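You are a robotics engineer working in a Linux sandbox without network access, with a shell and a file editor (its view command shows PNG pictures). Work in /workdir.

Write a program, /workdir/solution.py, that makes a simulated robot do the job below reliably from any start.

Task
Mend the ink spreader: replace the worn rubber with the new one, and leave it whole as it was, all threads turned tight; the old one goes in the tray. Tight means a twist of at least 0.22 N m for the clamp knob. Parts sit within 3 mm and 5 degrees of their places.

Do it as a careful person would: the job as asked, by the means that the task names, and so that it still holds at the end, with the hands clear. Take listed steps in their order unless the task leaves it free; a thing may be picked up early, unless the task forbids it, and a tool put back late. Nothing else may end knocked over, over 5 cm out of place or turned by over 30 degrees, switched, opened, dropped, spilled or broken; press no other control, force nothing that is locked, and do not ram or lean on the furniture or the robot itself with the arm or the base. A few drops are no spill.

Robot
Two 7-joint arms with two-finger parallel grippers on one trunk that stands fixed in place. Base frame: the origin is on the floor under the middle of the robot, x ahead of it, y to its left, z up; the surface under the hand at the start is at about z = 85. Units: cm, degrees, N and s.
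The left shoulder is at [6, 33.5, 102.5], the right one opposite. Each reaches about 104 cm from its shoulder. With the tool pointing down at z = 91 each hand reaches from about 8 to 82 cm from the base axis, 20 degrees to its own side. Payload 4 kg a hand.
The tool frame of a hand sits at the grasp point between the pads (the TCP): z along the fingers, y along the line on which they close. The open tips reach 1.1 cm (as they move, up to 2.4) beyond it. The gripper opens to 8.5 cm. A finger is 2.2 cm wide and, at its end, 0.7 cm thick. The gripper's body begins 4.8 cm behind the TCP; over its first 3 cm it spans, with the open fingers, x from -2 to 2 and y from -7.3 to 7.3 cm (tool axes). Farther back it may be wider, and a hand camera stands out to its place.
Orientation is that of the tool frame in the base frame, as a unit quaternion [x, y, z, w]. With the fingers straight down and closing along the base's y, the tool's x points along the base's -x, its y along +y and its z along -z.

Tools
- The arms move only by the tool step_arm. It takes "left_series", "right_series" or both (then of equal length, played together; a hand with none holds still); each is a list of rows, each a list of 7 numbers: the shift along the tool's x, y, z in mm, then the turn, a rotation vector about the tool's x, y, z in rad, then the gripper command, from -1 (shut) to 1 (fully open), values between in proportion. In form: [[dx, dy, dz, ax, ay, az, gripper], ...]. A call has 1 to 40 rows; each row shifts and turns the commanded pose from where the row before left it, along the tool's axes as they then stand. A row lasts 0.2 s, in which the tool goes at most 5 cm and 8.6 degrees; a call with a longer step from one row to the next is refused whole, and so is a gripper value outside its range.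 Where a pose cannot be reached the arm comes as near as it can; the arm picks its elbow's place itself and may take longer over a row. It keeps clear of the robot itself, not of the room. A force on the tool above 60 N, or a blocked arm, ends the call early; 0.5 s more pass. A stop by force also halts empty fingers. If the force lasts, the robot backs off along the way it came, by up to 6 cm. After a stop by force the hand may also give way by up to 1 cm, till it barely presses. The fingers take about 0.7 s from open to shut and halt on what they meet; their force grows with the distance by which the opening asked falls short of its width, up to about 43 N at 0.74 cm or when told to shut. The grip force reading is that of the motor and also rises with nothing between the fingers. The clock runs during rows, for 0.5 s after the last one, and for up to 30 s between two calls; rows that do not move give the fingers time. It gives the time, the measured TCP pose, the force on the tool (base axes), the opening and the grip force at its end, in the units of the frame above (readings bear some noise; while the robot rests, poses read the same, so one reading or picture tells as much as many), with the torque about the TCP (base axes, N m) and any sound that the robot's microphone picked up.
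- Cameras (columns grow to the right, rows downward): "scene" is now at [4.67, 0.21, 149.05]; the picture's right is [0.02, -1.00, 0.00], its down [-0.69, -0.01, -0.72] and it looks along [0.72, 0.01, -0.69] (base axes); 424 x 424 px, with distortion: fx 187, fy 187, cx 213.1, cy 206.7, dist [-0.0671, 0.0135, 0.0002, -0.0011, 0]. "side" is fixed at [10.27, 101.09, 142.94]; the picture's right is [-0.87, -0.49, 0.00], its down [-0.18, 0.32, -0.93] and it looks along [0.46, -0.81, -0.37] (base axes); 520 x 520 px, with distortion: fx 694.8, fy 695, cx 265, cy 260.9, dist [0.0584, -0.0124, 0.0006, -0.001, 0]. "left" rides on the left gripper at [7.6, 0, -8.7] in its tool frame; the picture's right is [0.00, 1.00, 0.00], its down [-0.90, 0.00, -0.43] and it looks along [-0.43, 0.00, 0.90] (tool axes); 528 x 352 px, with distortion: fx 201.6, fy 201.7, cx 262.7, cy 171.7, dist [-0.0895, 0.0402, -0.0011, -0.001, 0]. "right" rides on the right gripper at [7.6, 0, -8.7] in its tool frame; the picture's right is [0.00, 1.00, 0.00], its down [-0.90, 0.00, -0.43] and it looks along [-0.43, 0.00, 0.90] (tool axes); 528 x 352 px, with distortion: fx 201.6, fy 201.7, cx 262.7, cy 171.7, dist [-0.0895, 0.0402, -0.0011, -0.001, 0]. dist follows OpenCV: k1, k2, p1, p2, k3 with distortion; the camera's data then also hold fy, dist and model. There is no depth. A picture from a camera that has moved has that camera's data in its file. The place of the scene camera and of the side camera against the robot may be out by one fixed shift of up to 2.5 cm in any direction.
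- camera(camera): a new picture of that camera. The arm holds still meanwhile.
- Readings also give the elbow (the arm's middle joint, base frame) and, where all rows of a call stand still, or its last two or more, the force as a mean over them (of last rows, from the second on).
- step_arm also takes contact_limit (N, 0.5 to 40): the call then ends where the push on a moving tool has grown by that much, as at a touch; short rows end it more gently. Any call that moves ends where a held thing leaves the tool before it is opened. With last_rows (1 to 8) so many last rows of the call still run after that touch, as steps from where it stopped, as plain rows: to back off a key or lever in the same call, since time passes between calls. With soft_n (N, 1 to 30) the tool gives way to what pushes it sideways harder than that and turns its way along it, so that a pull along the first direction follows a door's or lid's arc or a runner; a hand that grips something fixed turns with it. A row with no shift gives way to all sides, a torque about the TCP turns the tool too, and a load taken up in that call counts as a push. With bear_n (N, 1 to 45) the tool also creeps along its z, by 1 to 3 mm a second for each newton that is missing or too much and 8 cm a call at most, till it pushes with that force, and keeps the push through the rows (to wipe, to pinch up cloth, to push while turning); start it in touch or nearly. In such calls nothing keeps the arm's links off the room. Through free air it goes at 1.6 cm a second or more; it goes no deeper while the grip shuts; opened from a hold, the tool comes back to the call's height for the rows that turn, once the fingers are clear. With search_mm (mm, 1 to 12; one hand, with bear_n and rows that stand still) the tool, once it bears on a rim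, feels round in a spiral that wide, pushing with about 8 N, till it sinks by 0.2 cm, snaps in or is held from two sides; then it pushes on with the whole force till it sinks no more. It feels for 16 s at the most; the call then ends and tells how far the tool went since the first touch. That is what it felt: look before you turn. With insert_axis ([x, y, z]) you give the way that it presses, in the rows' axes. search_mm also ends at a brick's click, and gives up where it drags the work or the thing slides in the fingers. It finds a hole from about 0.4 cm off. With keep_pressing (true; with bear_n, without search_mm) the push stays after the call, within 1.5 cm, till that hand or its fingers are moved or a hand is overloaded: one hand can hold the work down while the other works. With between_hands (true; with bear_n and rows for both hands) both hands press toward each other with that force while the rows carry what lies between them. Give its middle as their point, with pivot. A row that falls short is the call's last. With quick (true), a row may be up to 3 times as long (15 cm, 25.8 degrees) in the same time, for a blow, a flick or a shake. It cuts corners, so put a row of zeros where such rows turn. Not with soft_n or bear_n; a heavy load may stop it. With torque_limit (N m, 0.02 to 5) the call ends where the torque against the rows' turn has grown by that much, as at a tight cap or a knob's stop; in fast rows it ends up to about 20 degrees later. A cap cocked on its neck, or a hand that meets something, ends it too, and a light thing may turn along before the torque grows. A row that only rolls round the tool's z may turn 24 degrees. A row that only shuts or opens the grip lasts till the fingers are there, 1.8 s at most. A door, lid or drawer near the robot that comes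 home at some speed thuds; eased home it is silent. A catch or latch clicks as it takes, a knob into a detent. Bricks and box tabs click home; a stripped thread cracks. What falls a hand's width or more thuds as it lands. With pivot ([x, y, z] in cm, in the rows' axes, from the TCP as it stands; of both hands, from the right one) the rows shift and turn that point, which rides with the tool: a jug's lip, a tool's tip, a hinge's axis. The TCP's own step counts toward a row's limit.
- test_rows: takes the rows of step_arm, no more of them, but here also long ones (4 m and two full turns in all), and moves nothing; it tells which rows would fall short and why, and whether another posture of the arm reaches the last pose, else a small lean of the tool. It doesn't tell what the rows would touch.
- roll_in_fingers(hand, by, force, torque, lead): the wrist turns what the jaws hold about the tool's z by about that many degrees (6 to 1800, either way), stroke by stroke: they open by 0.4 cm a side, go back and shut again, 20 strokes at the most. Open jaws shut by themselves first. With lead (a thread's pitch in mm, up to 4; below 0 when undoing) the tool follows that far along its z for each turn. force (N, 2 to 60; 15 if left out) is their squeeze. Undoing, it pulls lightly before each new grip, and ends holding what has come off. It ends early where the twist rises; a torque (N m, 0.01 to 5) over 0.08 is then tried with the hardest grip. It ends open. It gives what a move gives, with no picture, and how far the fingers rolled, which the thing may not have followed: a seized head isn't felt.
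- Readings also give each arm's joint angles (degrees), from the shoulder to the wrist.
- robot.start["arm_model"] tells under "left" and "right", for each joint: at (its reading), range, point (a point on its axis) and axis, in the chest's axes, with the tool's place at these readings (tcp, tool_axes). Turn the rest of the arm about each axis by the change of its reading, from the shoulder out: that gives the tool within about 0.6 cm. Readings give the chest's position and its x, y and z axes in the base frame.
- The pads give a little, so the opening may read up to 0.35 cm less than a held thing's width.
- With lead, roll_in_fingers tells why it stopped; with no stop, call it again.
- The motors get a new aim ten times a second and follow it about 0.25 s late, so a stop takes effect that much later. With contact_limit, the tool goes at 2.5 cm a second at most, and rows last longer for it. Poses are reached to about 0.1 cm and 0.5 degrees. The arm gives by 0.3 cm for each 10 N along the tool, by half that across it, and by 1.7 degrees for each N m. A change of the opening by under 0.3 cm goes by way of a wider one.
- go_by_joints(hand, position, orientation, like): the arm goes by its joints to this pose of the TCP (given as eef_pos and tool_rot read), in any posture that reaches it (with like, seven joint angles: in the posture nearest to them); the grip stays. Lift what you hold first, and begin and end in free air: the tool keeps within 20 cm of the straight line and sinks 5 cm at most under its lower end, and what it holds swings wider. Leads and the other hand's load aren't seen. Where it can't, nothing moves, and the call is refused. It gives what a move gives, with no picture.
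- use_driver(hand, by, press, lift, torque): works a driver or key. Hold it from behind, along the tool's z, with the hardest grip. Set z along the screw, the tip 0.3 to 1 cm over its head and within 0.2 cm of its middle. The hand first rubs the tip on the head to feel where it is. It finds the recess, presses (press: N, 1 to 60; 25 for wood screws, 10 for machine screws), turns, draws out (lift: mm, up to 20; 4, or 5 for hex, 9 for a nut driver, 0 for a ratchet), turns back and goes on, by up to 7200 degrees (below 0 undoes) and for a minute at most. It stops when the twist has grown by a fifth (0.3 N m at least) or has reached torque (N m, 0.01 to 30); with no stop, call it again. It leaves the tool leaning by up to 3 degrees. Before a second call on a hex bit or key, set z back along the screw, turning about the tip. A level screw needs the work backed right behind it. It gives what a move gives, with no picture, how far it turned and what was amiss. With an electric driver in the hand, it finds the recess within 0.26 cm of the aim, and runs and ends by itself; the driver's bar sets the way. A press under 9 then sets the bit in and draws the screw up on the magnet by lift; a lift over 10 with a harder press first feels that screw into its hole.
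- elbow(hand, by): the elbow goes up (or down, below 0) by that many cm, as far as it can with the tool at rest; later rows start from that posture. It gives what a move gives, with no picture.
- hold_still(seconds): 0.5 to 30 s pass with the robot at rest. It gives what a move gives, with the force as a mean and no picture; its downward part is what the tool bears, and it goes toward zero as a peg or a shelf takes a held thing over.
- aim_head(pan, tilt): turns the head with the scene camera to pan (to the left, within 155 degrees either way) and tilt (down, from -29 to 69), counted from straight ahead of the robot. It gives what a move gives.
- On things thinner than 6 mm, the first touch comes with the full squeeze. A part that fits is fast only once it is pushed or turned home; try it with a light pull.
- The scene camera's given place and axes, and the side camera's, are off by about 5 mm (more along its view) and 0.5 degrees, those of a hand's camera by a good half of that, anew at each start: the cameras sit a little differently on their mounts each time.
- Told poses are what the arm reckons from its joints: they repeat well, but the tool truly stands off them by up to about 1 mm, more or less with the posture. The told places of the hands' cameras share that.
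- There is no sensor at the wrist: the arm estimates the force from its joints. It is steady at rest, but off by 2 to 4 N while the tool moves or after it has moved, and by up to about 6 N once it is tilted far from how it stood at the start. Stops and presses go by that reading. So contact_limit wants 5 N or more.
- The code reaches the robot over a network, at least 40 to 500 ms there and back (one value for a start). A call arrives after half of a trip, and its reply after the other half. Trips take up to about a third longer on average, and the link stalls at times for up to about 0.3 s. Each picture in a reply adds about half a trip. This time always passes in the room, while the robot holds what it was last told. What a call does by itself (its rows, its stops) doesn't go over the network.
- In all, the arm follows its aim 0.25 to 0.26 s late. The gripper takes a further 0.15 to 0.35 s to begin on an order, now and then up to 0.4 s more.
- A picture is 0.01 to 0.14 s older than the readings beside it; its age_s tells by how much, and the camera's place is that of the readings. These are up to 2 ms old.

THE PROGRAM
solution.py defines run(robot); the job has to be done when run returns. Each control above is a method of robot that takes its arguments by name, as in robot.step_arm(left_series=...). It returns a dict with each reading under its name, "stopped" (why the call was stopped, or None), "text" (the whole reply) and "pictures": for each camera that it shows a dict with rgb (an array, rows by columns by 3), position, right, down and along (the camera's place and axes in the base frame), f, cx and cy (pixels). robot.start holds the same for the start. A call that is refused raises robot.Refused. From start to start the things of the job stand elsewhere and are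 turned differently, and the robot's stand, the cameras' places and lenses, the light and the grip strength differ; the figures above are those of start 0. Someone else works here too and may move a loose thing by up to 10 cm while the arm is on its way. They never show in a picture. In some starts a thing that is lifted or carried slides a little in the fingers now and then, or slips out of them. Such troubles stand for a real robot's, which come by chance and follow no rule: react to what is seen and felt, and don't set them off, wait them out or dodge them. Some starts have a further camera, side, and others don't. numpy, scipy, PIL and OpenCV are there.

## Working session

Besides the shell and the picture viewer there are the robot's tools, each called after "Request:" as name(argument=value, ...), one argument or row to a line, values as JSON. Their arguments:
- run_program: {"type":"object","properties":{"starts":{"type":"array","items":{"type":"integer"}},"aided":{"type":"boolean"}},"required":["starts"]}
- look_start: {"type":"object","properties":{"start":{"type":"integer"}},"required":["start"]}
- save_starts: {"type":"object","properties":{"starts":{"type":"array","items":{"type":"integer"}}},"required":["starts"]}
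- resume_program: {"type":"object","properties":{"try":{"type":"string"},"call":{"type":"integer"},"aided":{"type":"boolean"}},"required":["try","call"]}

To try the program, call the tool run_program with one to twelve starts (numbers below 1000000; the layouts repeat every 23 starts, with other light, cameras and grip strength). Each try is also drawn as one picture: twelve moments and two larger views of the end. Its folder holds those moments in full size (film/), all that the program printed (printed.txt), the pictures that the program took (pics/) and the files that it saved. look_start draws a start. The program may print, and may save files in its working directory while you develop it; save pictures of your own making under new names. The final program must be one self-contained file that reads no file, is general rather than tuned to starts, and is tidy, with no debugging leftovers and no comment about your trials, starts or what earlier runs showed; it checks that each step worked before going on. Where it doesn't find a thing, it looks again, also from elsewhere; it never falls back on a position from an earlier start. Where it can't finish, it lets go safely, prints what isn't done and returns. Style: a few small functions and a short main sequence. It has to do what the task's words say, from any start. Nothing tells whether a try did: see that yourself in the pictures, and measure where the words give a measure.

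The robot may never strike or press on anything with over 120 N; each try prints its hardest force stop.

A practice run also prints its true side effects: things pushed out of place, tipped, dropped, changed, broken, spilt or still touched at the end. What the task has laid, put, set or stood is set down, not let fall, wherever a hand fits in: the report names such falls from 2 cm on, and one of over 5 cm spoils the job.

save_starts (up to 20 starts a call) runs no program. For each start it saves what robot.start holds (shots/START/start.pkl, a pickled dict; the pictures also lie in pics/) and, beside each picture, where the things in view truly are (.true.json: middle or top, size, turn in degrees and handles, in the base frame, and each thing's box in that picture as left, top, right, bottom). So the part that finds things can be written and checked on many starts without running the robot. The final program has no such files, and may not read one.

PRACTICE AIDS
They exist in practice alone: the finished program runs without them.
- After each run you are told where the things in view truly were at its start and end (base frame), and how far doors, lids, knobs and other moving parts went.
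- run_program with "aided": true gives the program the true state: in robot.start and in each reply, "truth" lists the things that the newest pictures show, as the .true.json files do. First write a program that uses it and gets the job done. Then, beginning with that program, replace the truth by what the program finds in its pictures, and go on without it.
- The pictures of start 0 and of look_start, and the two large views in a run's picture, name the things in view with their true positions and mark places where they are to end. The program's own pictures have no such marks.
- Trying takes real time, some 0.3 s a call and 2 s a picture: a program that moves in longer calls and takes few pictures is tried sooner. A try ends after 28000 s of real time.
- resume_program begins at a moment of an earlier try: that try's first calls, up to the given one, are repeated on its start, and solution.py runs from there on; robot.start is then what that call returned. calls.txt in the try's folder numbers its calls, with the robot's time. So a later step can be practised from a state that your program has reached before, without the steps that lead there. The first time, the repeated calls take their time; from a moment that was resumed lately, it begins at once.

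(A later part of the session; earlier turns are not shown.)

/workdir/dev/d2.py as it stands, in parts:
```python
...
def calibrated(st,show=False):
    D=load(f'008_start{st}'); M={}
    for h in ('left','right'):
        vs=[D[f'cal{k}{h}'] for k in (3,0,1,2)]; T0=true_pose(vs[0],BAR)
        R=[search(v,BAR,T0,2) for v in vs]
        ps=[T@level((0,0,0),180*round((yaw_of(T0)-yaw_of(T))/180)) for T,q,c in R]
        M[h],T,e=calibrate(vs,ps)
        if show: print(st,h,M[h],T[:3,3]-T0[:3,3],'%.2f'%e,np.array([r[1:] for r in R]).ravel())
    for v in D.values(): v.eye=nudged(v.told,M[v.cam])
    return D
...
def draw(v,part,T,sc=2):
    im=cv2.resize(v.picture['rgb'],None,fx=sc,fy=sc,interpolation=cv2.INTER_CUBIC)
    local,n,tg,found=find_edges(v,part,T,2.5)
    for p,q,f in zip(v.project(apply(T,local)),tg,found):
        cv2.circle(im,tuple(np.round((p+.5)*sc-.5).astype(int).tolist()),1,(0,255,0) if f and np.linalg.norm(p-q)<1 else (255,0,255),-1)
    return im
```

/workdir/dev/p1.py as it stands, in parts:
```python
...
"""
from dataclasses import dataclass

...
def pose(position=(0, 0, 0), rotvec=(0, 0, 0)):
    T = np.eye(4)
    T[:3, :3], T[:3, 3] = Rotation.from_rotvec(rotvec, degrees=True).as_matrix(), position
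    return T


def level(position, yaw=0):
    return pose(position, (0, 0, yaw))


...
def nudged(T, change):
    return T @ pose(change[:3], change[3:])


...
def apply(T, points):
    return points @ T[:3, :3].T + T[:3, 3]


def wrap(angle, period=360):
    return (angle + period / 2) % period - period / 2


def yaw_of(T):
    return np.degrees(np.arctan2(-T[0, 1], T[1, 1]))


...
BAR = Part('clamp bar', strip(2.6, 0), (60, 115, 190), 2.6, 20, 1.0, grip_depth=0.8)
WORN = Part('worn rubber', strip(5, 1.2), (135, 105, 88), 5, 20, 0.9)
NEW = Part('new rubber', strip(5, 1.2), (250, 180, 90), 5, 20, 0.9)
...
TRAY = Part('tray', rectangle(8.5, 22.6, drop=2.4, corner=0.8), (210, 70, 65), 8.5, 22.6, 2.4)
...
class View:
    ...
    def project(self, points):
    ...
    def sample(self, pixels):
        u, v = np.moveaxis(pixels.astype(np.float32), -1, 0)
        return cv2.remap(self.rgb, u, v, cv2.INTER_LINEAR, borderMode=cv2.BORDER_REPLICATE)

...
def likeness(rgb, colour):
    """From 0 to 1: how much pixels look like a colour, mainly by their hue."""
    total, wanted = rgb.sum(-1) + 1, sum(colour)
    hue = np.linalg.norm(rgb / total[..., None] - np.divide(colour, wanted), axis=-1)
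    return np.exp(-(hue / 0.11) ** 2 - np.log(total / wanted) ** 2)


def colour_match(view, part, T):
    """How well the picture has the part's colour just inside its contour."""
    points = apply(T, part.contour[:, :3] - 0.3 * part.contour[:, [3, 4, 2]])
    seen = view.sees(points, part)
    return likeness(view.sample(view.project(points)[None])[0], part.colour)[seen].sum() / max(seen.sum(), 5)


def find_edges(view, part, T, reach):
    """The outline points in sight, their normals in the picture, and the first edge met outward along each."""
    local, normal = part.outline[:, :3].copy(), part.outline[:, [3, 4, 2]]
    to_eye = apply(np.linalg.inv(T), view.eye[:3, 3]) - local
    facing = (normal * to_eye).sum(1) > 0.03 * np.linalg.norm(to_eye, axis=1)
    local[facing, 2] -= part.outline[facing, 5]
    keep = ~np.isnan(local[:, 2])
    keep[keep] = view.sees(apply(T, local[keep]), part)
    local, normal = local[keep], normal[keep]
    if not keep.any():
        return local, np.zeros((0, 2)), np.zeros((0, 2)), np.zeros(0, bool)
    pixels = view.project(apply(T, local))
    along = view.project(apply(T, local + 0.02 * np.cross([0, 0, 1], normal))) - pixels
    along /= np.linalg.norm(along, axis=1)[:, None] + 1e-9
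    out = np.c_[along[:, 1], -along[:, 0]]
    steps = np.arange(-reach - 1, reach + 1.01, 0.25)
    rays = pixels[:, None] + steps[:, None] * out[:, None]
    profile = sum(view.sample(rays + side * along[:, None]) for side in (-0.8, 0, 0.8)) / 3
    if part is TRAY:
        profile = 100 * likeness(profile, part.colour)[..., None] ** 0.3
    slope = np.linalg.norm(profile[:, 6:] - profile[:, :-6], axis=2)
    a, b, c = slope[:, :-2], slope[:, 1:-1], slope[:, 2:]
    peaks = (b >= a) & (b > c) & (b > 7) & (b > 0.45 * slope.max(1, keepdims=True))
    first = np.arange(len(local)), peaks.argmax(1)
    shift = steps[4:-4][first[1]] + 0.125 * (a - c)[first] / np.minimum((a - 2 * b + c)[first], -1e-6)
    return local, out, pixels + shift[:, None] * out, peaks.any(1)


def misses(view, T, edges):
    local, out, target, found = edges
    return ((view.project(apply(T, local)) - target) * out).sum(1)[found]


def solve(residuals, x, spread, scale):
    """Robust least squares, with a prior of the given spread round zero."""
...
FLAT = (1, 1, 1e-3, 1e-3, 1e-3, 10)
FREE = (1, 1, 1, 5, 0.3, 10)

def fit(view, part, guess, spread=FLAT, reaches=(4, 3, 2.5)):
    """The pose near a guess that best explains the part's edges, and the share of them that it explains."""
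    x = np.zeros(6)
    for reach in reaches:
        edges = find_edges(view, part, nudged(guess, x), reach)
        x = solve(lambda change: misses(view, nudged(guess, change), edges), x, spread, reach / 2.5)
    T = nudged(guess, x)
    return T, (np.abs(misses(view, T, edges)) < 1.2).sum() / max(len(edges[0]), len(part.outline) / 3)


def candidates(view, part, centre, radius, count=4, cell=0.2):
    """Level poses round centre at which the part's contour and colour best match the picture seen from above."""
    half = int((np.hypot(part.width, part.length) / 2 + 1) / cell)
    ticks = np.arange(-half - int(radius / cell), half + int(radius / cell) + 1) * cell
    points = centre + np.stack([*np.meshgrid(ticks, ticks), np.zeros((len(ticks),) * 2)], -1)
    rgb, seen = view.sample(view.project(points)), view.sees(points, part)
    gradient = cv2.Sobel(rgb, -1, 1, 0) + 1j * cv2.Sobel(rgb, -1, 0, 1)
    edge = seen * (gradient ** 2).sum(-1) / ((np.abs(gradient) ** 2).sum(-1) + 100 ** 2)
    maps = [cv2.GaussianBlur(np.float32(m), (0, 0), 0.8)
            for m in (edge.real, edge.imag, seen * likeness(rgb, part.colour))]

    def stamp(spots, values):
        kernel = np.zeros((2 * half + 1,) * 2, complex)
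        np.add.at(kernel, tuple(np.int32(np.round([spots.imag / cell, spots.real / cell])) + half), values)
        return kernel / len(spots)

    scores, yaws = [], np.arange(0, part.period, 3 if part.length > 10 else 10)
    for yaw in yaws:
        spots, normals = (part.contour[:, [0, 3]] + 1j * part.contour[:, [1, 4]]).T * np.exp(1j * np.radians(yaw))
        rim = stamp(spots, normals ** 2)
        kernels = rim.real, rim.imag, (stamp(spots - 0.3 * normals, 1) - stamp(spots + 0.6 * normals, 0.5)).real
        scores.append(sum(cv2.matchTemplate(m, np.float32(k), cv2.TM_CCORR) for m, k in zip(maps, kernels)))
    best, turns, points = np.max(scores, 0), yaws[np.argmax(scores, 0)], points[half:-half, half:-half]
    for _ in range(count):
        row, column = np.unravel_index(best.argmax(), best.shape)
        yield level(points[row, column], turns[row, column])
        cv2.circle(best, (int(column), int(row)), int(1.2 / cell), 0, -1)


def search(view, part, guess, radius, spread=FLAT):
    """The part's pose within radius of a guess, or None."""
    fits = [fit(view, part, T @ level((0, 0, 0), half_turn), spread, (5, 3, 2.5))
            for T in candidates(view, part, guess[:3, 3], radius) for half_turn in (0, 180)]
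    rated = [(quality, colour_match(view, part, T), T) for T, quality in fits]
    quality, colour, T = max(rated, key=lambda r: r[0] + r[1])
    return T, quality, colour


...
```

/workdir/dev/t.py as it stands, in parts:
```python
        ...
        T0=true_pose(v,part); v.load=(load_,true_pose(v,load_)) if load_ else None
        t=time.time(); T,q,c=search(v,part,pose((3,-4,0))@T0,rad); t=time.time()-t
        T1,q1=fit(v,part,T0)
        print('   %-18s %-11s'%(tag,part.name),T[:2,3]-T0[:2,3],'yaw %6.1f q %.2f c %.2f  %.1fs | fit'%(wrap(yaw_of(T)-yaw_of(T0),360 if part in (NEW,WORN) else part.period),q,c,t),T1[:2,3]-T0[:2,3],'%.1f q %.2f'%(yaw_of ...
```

```bash
cd /workdir; python3 - <<'E'
s=open('dev/p1.py').read()
def rep(a,b):
    global s
    assert s.count(a)==1,a
    s=s.replace(a,b)
rep("""    if part is TRAY:
        profile = 100 * likeness(profile, part.colour)[..., None] ** 0.3
""","")
rep("profile = sum(view.sample(rays + side * along[:, None]) for side in (-0.8, 0, 0.8)) / 3","profile = shade(sum(view.sample(rays + side * along[:, None]) for side in (-0.8, 0, 0.8)) / 3, part)")
rep("def colour_match(",'''def shade(rgb, part):
    """What a part's edges are sought in: the colours, or for the tray, with its many inner edges, only the redness."""
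    return 300 * np.clip(1 - rgb[..., 1:2] / (rgb[..., :1] + 10), 0.25, 0.5) if part is TRAY else rgb


def colour_match(''')
rep("""    gradient = cv2.Sobel(rgb, -1, 1, 0) + 1j * cv2.Sobel(rgb, -1, 0, 1)
""","""    down, across = np.gradient(shade(rgb, part), axis=(0, 1))
    gradient = across + 1j * down
""")
rep("100 ** 2)","12 ** 2)")
rep("""    local, normal = local[keep], normal[keep]
    if not keep.any():
        return local, np.zeros((0, 2)), np.zeros((0, 2)), np.zeros(0, bool)
""","""    local, normal = local[keep], normal[keep]
    if not keep.any():
        return Edges(local, normal, local[:, :2], local[:, :2], keep[keep])
""")
rep("return local, out, pixels + shift[:, None] * out, peaks.any(1)","return Edges(local, normal, out, pixels + shift[:, None] * out, peaks.any(1))")
rep("def find_edges(","Edges = namedtuple('Edges', 'points normals outward pixels found')\n\n\ndef find_edges(")
rep("from dataclasses","from collections import namedtuple\nfrom dataclasses")
rep("""    local, out, target, found = edges
    return ((view.project(apply(T, local)) - target) * out).sum(1)[found]""","""    return ((view.project(apply(T, edges.points)) - edges.pixels) * edges.outward).sum(1)[edges.found]""")
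a=s.index("def fit("); b=s.index("def candidates")
s=s[:a]+'''def fit(view, part, guess, spread=FLAT):
    """The pose near a guess that best explains the part's edges, and the shares that agree across and along it."""
    x = np.zeros(6)
    for reach in (5, 3, 2.5):
        edges = find_edges(view, part, nudged(guess, x), reach)
        x = solve(lambda change: misses(view, nudged(guess, change), edges), x, spread, reach / 2.5)
    T, weights = nudged(guess, x), edges.normals[:, :2] ** 2
    agreeing = weights[edges.found][np.abs(misses(view, T, edges)) < 1.2].sum(0)
    return T, agreeing / np.maximum(weights.sum(0), (part.outline[:, 3:5] ** 2).sum(0) / 3)


def best_fit(view, part, guesses, spread):
    """The best fit from any of the guesses, and a rating of its edges and colour from 0 to 1."""
    def rate(T, shares):
        return T, np.sqrt(shares.prod()) * min(1, 0.2 + 1.6 * colour_match(view, part, T))

    return max((rate(*fit(view, part, guess, spread)) for guess in guesses), key=lambda rated: rated[1])


'''+s[b:]
rep("radius, count=4, cell","radius, count=6, cell")
a=s.index("def search(")
s=s[:a]+'''def search(view, part, guess, radius, spread=FLAT, pitches=(0,)):
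    """The part's best pose within radius of a guess and at about its height, and a rating."""
    guesses = []
    for T in candidates(view, part, guess[:3, 3], radius):
        T = level(T[:3, 3], yaw_of(guess) + wrap(yaw_of(T) - yaw_of(guess), part.period))
        half_turns = (0, 180) if part in (WORN, NEW) else (0,)
        guesses += [T @ level((0, 0, 0), turn) @ pose(rotvec=(pitch, 0, 0)) for turn in half_turns for pitch in pitches]
    return best_fit(view, part, guesses, spread)


def spot(view, part, guess, radius=12):
    """The part's pose, or None. If it doesn't clearly lie level at the guess's height, other ways to lie are tried."""
    T, rating = search(view, part, guess, radius)
    if rating < 0.75:
        others = [search(view, part, pose((0, 0, rise)) @ guess, radius, FREE, (0, -7, 7)) for rise in range(-3, 4)]
        other, other_rating = max(others, key=lambda rated: rated[1])
        if other_rating > rating + 0.1:
            T, rating = other, other_rating
    return T if rating > 0.5 else None


def calibrate(views, bar):
    """The camera's offset on its mount, the bar's pose and the worst view's error in pixels, from views of the bar."""
    def errors(x):
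        for view in views:
            view.eye = nudged(view.told, x[:6])
        return [misses(view, nudged(bar, x[6:]), found) for view, found in zip(views, edges)]

    x = np.zeros(12)
    edges = [find_edges(view, BAR, search(view, BAR, bar, 1.5, FREE)[0], 2.5) for view in views]
    for scale in (10, 4, 2, 1.5, 1, 1):
        x = solve(lambda trial: np.concatenate(errors(trial)), x, (0.3,) * 6 + FLAT, scale)
        worst = max(np.median(np.abs(e)) if len(e) > 20 else np.inf for e in errors(x))
        if scale <= 2:
            edges = [find_edges(view, BAR, nudged(bar, x[6:]), 2 + scale) for view in views]
    return x[:6], nudged(bar, x[6:]), worst
'''
open('dev/p1.py','w').write(s)
s=open('dev/d2.py').read()
a=s.index("        R=[search"); b=s.index("    for v in D.values(): v.eye")
s=s[:a]+'''        M[h],T,e=calibrate(vs,pose((.3,-.3,0))@T0)
        if show: print(st,h,M[h],T[:3,3]-T0[:3,3],'%.2f'%e)
'''+s[b:]
s=s.replace("local,n,tg,found=find_edges","local,_,n,tg,found=find_edges")
open('dev/d2.py','w').write(s)
s=open('dev/t.py').read()
s=s.replace("T,q,c=search(v,part,pose((3,-4,0))@T0,rad);","T,q=search(v,part,pose((3,-4,0))@T0,rad); c=colour_match(v,part,T);").replace("'%.1f q %.2f'%(yaw_of(T1)-yaw_of(T0),q1)","'%.1f'%(yaw_of(T1)-yaw_of(T0)),q1")
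open('dev/t.py','w').write(s)
E
python3 dev/t.py
```

```text
0 left [ 0.25  0.1   0.12 -0.05  0.07 -0.07] [ 0.04 -0.06 -0.  ] 0.34
0 right [ 0.01 -0.1  -0.11 -0.09  0.19 -0.13] [-0.05  0.04  0.  ] 0.19
   survey_left        clamp bar   [14.82 27.26] yaw    0.2 q 0.15 c 0.01  0.4s | fit [ 0.68 -0.31] -2.3 [0.57 0.59]
   survey_right       clamp bar   [0.42 0.11] yaw    2.2 q 0.45 c 0.40  0.3s | fit [0.62 0.1 ] 0.3 [0.6  0.47]
   survey_left        tray        [0.31 0.36] yaw   -0.6 q 0.79 c 0.46  0.3s | fit [0.31 0.36] -0.6 [0.72 1.  ]
   survey_right       new rubber  [-0.01 -0.01] yaw   -0.2 q 0.76 c 0.81  0.3s | fit [-0.   -0.01] -0.3 [0.65 0.89]
   knob_near          clamp knob  [ 0.02 -0.05] yaw    1.6 q 0.62 c 0.81  0.0s | fit [ 0.02 -0.05] 1.6 [0.45 0.91]
   knob_parked        clamp knob  [ 0.06 -0.05] yaw   -0.2 q 0.96 c 0.90  0.0s | fit [ 0.06 -0.05] -0.2 [0.98 0.96]
   knob_near2         clamp knob  [ 0.06 -0.  ] yaw   -0.4 q 0.96 c 0.94  0.0s | fit [ 0.06 -0.  ] -0.4 [0.98 0.93]
   clamp bar_above    clamp bar   [-0.07  0.07] yaw    0.0 q 0.74 c 0.90  0.1s | fit [-0.07  0.07] 0.0 [0.88 0.64]
   clamp bar_near     clamp bar   [-0.08  0.06] yaw   -0.0 q 0.83 c 0.86  0.1s | fit [-0.08  0.06] -0.0 [0.9  0.76]
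   clamp bar_above2   clamp bar   [-0.03  0.01] yaw   -0.1 q 1.00 c 0.91  0.1s | fit [-0.03  0.01] -0.1 [1. 1.]
   worn rubber_above  worn rubber [ 0.03 -0.04] yaw    0.0 q 0.85 c 0.85  0.2s | fit [ 0.03 -0.04] 0.0 [0.92 0.78]
   worn rubber_near   worn rubber [-0.   -0.05] yaw    0.1 q 0.71 c 0.82  0.2s | fit [-0.   -0.05] 0.1 [0.87 0.61]
   holder             holder      [-0.05  0.05] yaw   -0.1 q 0.99 c 0.95  0.1s | fit [-0.05  0.05] -0.1 [0.99 1.  ]
   new rubber_above   new rubber  [-0.04  0.02] yaw   -0.1 q 1.00 c 0.77  0.2s | fit [-0.04  0.02] -0.1 [1. 1.]
   new rubber_done    new rubber  [-0.11  0.02] yaw   -0.0 q 0.94 c 0.73  0.2s | fit [-0.11  0.02] -0.0 [0.99 0.88]
   tray_done          tray        [ 0.01 -2.55] yaw    0.4 q 0.51 c 0.44  0.3s | fit [-0.04 -0.08] -0.1 [0.47 0.5 ]
   tray_done          worn rubber [ 0.12 -0.01] yaw   -0.1 q 0.77 c 0.83  0.2s | fit [ 0.12 -0.01] -0.1 [0.86 0.68]
   tray_beside        tray        [0.14 0.6 ] yaw   -0.3 q 0.00 c 0.58  0.3s | fit [0.13 0.33] -0.3 [0.95 0.25]
   tray_over          tray        [ 0.13 -1.2 ] yaw   -0.3 q 0.00 c 0.38  0.3s | fit [0.13 0.  ] -0.3 [0.56 0.  ]
   new rubber_over    holder      [ 7.33 -0.14] yaw   -0.2 q 0.59 c 0.69  0.1s | fit [-0.27  0.08] -1.1 [0.78 0.38]
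   clamp bar_over     new rubber  [6.83 1.04] yaw -179.4 q 0.22 c 0.13  0.1s | fit [-0.14 -0.  ] -0.0 [0.71 0.41]
   knob_over          clamp bar   [ 0.05 -0.13] yaw   -0.1 q 0.84 c 0.76  0.1s | fit [ 0.05 -0.13] -0.1 [0.89 0.77]
5 left [-0.04  0.08 -0.54 -0.09  0.1  -0.14] [-0.06 -0.07 -0.  ] 0.29
5 right [-0.01  0.56  0.11  0.01 -0.08 -0.4 ] [-0.03 -0.17 -0.  ] 0.42
   survey_left        clamp bar   [-2.68  0.71] yaw    0.2 q 0.24 c 0.12  0.3s | fit [ 0.53 -0.07] -1.1 [0.5  0.64]
   survey_right       clamp bar   [ 0.47 -0.42] yaw   -0.1 q 0.41 c 0.35  0.3s | fit [ 0.48 -0.04] -0.2 [0.73 0.18]
   survey_left        tray        [-0.07 -0.05] yaw    0.2 q 0.66 c 0.62  0.3s | fit [-0.06 -0.05] 0.2 [0.78 0.55]
   survey_right       new rubber  [-0.95 -0.16] yaw -176.7 q 0.39 c 0.67  0.3s | fit [-0.19 -0.17] -1.1 [0.1  0.62]
   knob_near          clamp knob  [-0.03 -0.08] yaw    0.8 q 0.66 c 0.90  0.0s | fit [-0.04 -0.08] 0.9 [0.48 0.85]
   knob_parked        clamp knob  [-0.1  -0.02] yaw    0.5 q 0.97 c 0.97  0.0s | fit [-0.1  -0.02] 0.5 [0.98 0.96]
   knob_near2         clamp knob  [ 4.74 -9.27] yaw   -7.2 q 0.29 c 0.58  0.0s | fit [-0.07 -0.03] -0.2 [1.   0.13]
   clamp bar_above    clamp bar   [ 0.   -0.19] yaw    0.2 q 0.81 c 0.92  0.1s | fit [ 0.   -0.19] 0.2 [0.88 0.74]
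   clamp bar_near     clamp bar   [-0.02 -0.19] yaw    0.1 q 0.80 c 0.91  0.1s | fit [-0.02 -0.19] 0.1 [0.91 0.69]
   clamp bar_above2   clamp bar   [ 0.03 -0.15] yaw    0.2 q 1.00 c 0.91  0.1s | fit [ 0.03 -0.15] 0.2 [1. 1.]
   worn rubber_above  worn rubber [-0.11 -0.13] yaw    0.5 q 0.84 c 0.92  0.2s | fit [-0.11 -0.13] 0.5 [0.89 0.78]
   worn rubber_near   worn rubber [-0.12 -0.12] yaw    0.4 q 0.84 c 0.91  0.2s | fit [-0.12 -0.12] 0.4 [0.88 0.77]
   holder             holder      [ 0.04 -0.17] yaw   -0.0 q 0.99 c 0.90  0.1s | fit [ 0.04 -0.17] -0.0 [0.99 1.  ]
   new rubber_above   new rubber  [-0.04 -0.11] yaw    0.1 q 1.00 c 0.74  0.2s | fit [-0.04 -0.11] 0.1 [1. 1.]
   new rubber_done    new rubber  [-0.05 -0.09] yaw    0.1 q 0.89 c 0.70  0.2s | fit [-0.05 -0.09] 0.1 [0.99 0.81]
   tray_done          tray        [-0.   -2.49] yaw    0.4 q 0.82 c 0.51  0.3s | fit [-0.02 -0.13] 0.5 [0.77 0.5 ]
   tray_done          worn rubber [-0.04 -0.13] yaw    0.6 q 0.90 c 0.91  0.2s | fit [-0.04 -0.13] 0.6 [0.93 0.86]
   tray_beside        tray        [-0.03 -0.09] yaw    0.3 q 0.99 c 0.63  0.3s | fit [-0.03 -0.09] 0.3 [0.98 1.  ]
   tray_over          tray        [-0.03 -1.8 ] yaw    0.1 q 0.00 c 0.24  0.3s | fit [-0.04  0.  ] 0.2 [0.73 0.  ]
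   new rubber_over    holder      [ 5.2  -0.11] yaw    0.5 q 0.76 c 0.97  0.1s | fit [-0.03 -0.21] 0.0 [0.72 0.25]
   clamp bar_over     new rubber  [7.43 7.98] yaw  -88.5 q 0.23 c 0.28  0.1s | fit [-0.05 -0.07] 0.1 [0.66 0.36]
   knob_over          clamp bar   [-0.04 -0.1 ] yaw    0.4 q 0.80 c 0.87  0.1s | fit [-0.04 -0.1 ] 0.4 [0.9  0.72]
6 left [-0.11  0.37 -0.01 -0.09  0.21  0.09] [ 0.11 -0.03 -0.  ] 0.28
6 right [-0.21  0.   -0.38  0.11  0.06 -0.41] [-0.08  0.09 -0.  ] 0.39
   survey_left        clamp bar   [-2.56  1.19] yaw    0.0 q 0.12 c 0.04  0.3s | fit [0.79 0.27] -0.0 [0.71 0.41]
   survey_right       clamp bar   [0.35 0.17] yaw    3.7 q 0.57 c 0.57  0.3s | fit [0.58 0.18] 0.6 [0.65 0.48]
   survey_left        tray        [0.17 0.14] yaw    0.3 q 0.95 c 0.60  0.3s | fit [0.17 0.14] 0.3 [0.9 1. ]
   survey_right       new rubber  [0.11 0.2 ] yaw    0.3 q 0.83 c 0.53  0.3s | fit [0.11 0.2 ] 0.3 [0.76 0.9 ]
   knob_near          clamp knob  [-0.06  0.02] yaw   -0.2 q 0.90 c 0.94  0.0s | fit [-0.06  0.02] -0.2 [0.9 0.9]
   knob_parked        clamp knob  [-0.03  0.07] yaw   -0.3 q 0.97 c 0.97  0.0s | fit [-0.03  0.07] -0.2 [0.96 0.96]
   knob_near2         clamp knob  [-0.03  0.05] yaw    0.1 q 0.96 c 0.98  0.0s | fit [-0.03  0.04] -0.1 [0.97 0.92]
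   clamp bar_above    clamp bar   [-0.1   0.03] yaw    0.3 q 0.78 c 0.92  0.1s | fit [-0.1   0.03] 0.3 [0.89 0.68]
   clamp bar_near     clamp bar   [-0.11  0.05] yaw    0.2 q 0.82 c 0.88  0.1s | fit [-0.11  0.05] 0.2 [0.9  0.74]
   clamp bar_above2   clamp bar   [-0.02  0.01] yaw    0.3 q 1.00 c 0.92  0.1s | fit [-0.02  0.01] 0.3 [1. 1.]
   worn rubber_above  worn rubber [ 0.11 -0.02] yaw    0.2 q 0.89 c 0.89  0.2s | fit [ 0.11 -0.02] 0.2 [0.89 0.89]
   worn rubber_near   worn rubber [ 0.12 -0.04] yaw    0.2 q 0.83 c 0.82  0.2s | fit [ 0.12 -0.04] 0.1 [0.91 0.76]
   holder             holder      [-0.03  0.07] yaw    0.1 q 0.98 c 0.96  0.1s | fit [-0.03  0.07] 0.1 [0.97 1.  ]
   new rubber_above   new rubber  [-0.02  0.11] yaw    0.3 q 1.00 c 0.75  0.2s | fit [-0.02  0.11] 0.3 [1. 1.]
   new rubber_done    new rubber  [-0.12  0.11] yaw    0.3 q 0.93 c 0.73  0.2s | fit [-0.12  0.11] 0.3 [0.97 0.88]
   tray_done          tray        [-0.01  1.71] yaw    0.6 q 0.37 c 0.19  0.3s | fit [ 0.04 -0.  ] 0.2 [0.96 0.  ]
   tray_done          worn rubber [ 0.13 -0.45] yaw    0.5 q 0.74 c 0.73  0.2s | fit [0.07 0.04] -0.8 [0.47 0.66]
   tray_beside        tray        [ 0.12 -0.01] yaw    0.1 q 0.82 c 0.42  0.3s | fit [ 0.12 -0.01] 0.1 [0.89 1.  ]
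   tray_over          tray        [ 0.17 -0.01] yaw   -0.1 q 0.40 c 0.37  0.3s | fit [0.08 0.  ] 0.3 [0.79 1.  ]
   new rubber_over    holder      [ 5.27 -0.03] yaw    0.8 q 0.72 c 0.97  0.1s | fit [-0.16  0.11] -0.5 [0.81 0.31]
   clamp bar_over     new rubber  [6.81 1.14] yaw -179.0 q 0.19 c 0.11  0.2s | fit [-0.11  0.13] 0.2 [0.71 0.36]
   knob_over          clamp bar   [-0.08  0.08] yaw    0.4 q 0.55 c 0.89  0.1s | fit [-0.08  0.08] 0.4 [0.48 0.62]
8 left [-0.4   0.17 -0.53  0.04 -0.21  0.2 ] [-0.05  0.05 -0.  ] 0.31
8 right [ 0.07 -0.28 -0.18  0.14 -0.11 -0.16] [-0.14  0.09  0.  ] 0.35
   survey_left        clamp bar   [-2.71  0.71] yaw   -0.1 q 0.17 c 0.09  0.3s | fit [0.69 0.27] 0.0 [0.64 0.24]
   survey_right       clamp bar   [ 0.4  -0.05] yaw    0.4 q 0.46 c 0.37  0.3s | fit [ 0.43 -0.07] 0.1 [0.67 0.46]
   survey_left        tray        [0.08 0.22] yaw    0.2 q 0.81 c 0.40  0.3s | fit [0.08 0.23] 0.2 [0.94 1.  ]
   survey_right       new rubber  [-0.16  0.01] yaw   -0.0 q 0.85 c 0.92  0.3s | fit [-0.15 -1.18] 0.1 [0.74 0.65]
   knob_near          clamp knob  [-0.15  0.08] yaw   -0.4 q 0.87 c 0.97  0.0s | fit [-0.15  0.08] -0.4 [0.87 0.88]
   knob_parked        clamp knob  [-0.1   0.12] yaw    0.1 q 0.96 c 0.96  0.0s | fit [-0.1   0.11] 0.1 [0.98 0.96]
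   knob_near2         clamp knob  [-0.14  0.17] yaw   -0.1 q 0.94 c 0.97  0.0s | fit [-0.14  0.17] -0.1 [0.97 0.92]
   clamp bar_above    clamp bar   [-0.17  0.15] yaw    0.0 q 0.75 c 0.92  0.1s | fit [-0.17  0.15] 0.0 [0.88 0.63]
   clamp bar_near     clamp bar   [-0.17  0.14] yaw    0.0 q 0.81 c 0.86  0.1s | fit [-0.17  0.14] 0.0 [0.9  0.74]
   clamp bar_above2   clamp bar   [-0.16  0.02] yaw   -0.1 q 1.00 c 0.92  0.1s | fit [-0.16  0.02] -0.1 [1. 1.]
   worn rubber_above  worn rubber [-0.07  0.11] yaw   -0.1 q 0.87 c 0.91  0.2s | fit [-0.07  0.11] -0.1 [0.92 0.81]
   worn rubber_near   worn rubber [-0.08  0.1 ] yaw   -0.1 q 0.76 c 0.88  0.2s | fit [-0.08  0.1 ] -0.1 [0.86 0.68]
   holder             holder      [-0.19  0.12] yaw   -0.0 q 0.94 c 0.93  0.1s | fit [-0.18  0.12] 0.0 [0.87 1.  ]
   new rubber_above   new rubber  [-0.08  0.1 ] yaw   -0.0 q 1.00 c 0.77  0.2s | fit [-0.08  0.1 ] -0.0 [1. 1.]
   new rubber_done    new rubber  [-0.15  0.09] yaw    0.1 q 0.60 c 0.41  0.2s | fit [-0.15  0.09] 0.1 [0.83 0.6 ]
   tray_done          tray        [-0.01  1.72] yaw   -0.2 q 0.35 c 0.14  0.3s | fit [-0.02 -0.03] -0.3 [1. 0.]
   tray_done          worn rubber [-0.06  0.1 ] yaw    0.3 q 0.96 c 0.73  0.1s | fit [-0.06  0.1 ] 0.3 [0.95 0.98]
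   tray_beside        tray        [-0.01 -0.01] yaw   -0.2 q 0.98 c 0.53  0.3s | fit [-0.01 -0.01] -0.2 [0.95 1.  ]
   tray_over          tray        [-0.04 -2.2 ] yaw   -0.0 q 0.00 c 0.22  0.3s | fit [-0.03  0.  ] -0.0 [0.76 0.  ]
   new rubber_over    holder      [ 5.12 -0.04] yaw    0.5 q 0.76 c 0.96  0.1s | fit [-0.32  0.15] -0.9 [0.81 0.19]
   clamp bar_over     new rubber  [-6.57  8.15] yaw  178.9 q 0.30 c 0.37  0.1s | fit [-0.07  0.01] -0.7 [0.69 0.41]
   knob_over          clamp bar   [-0.63 -0.4 ] yaw   -2.1 q 0.48 c 0.66  0.1s | fit [ 0.14 -0.25] 2.1 [0.25 0.14]
```

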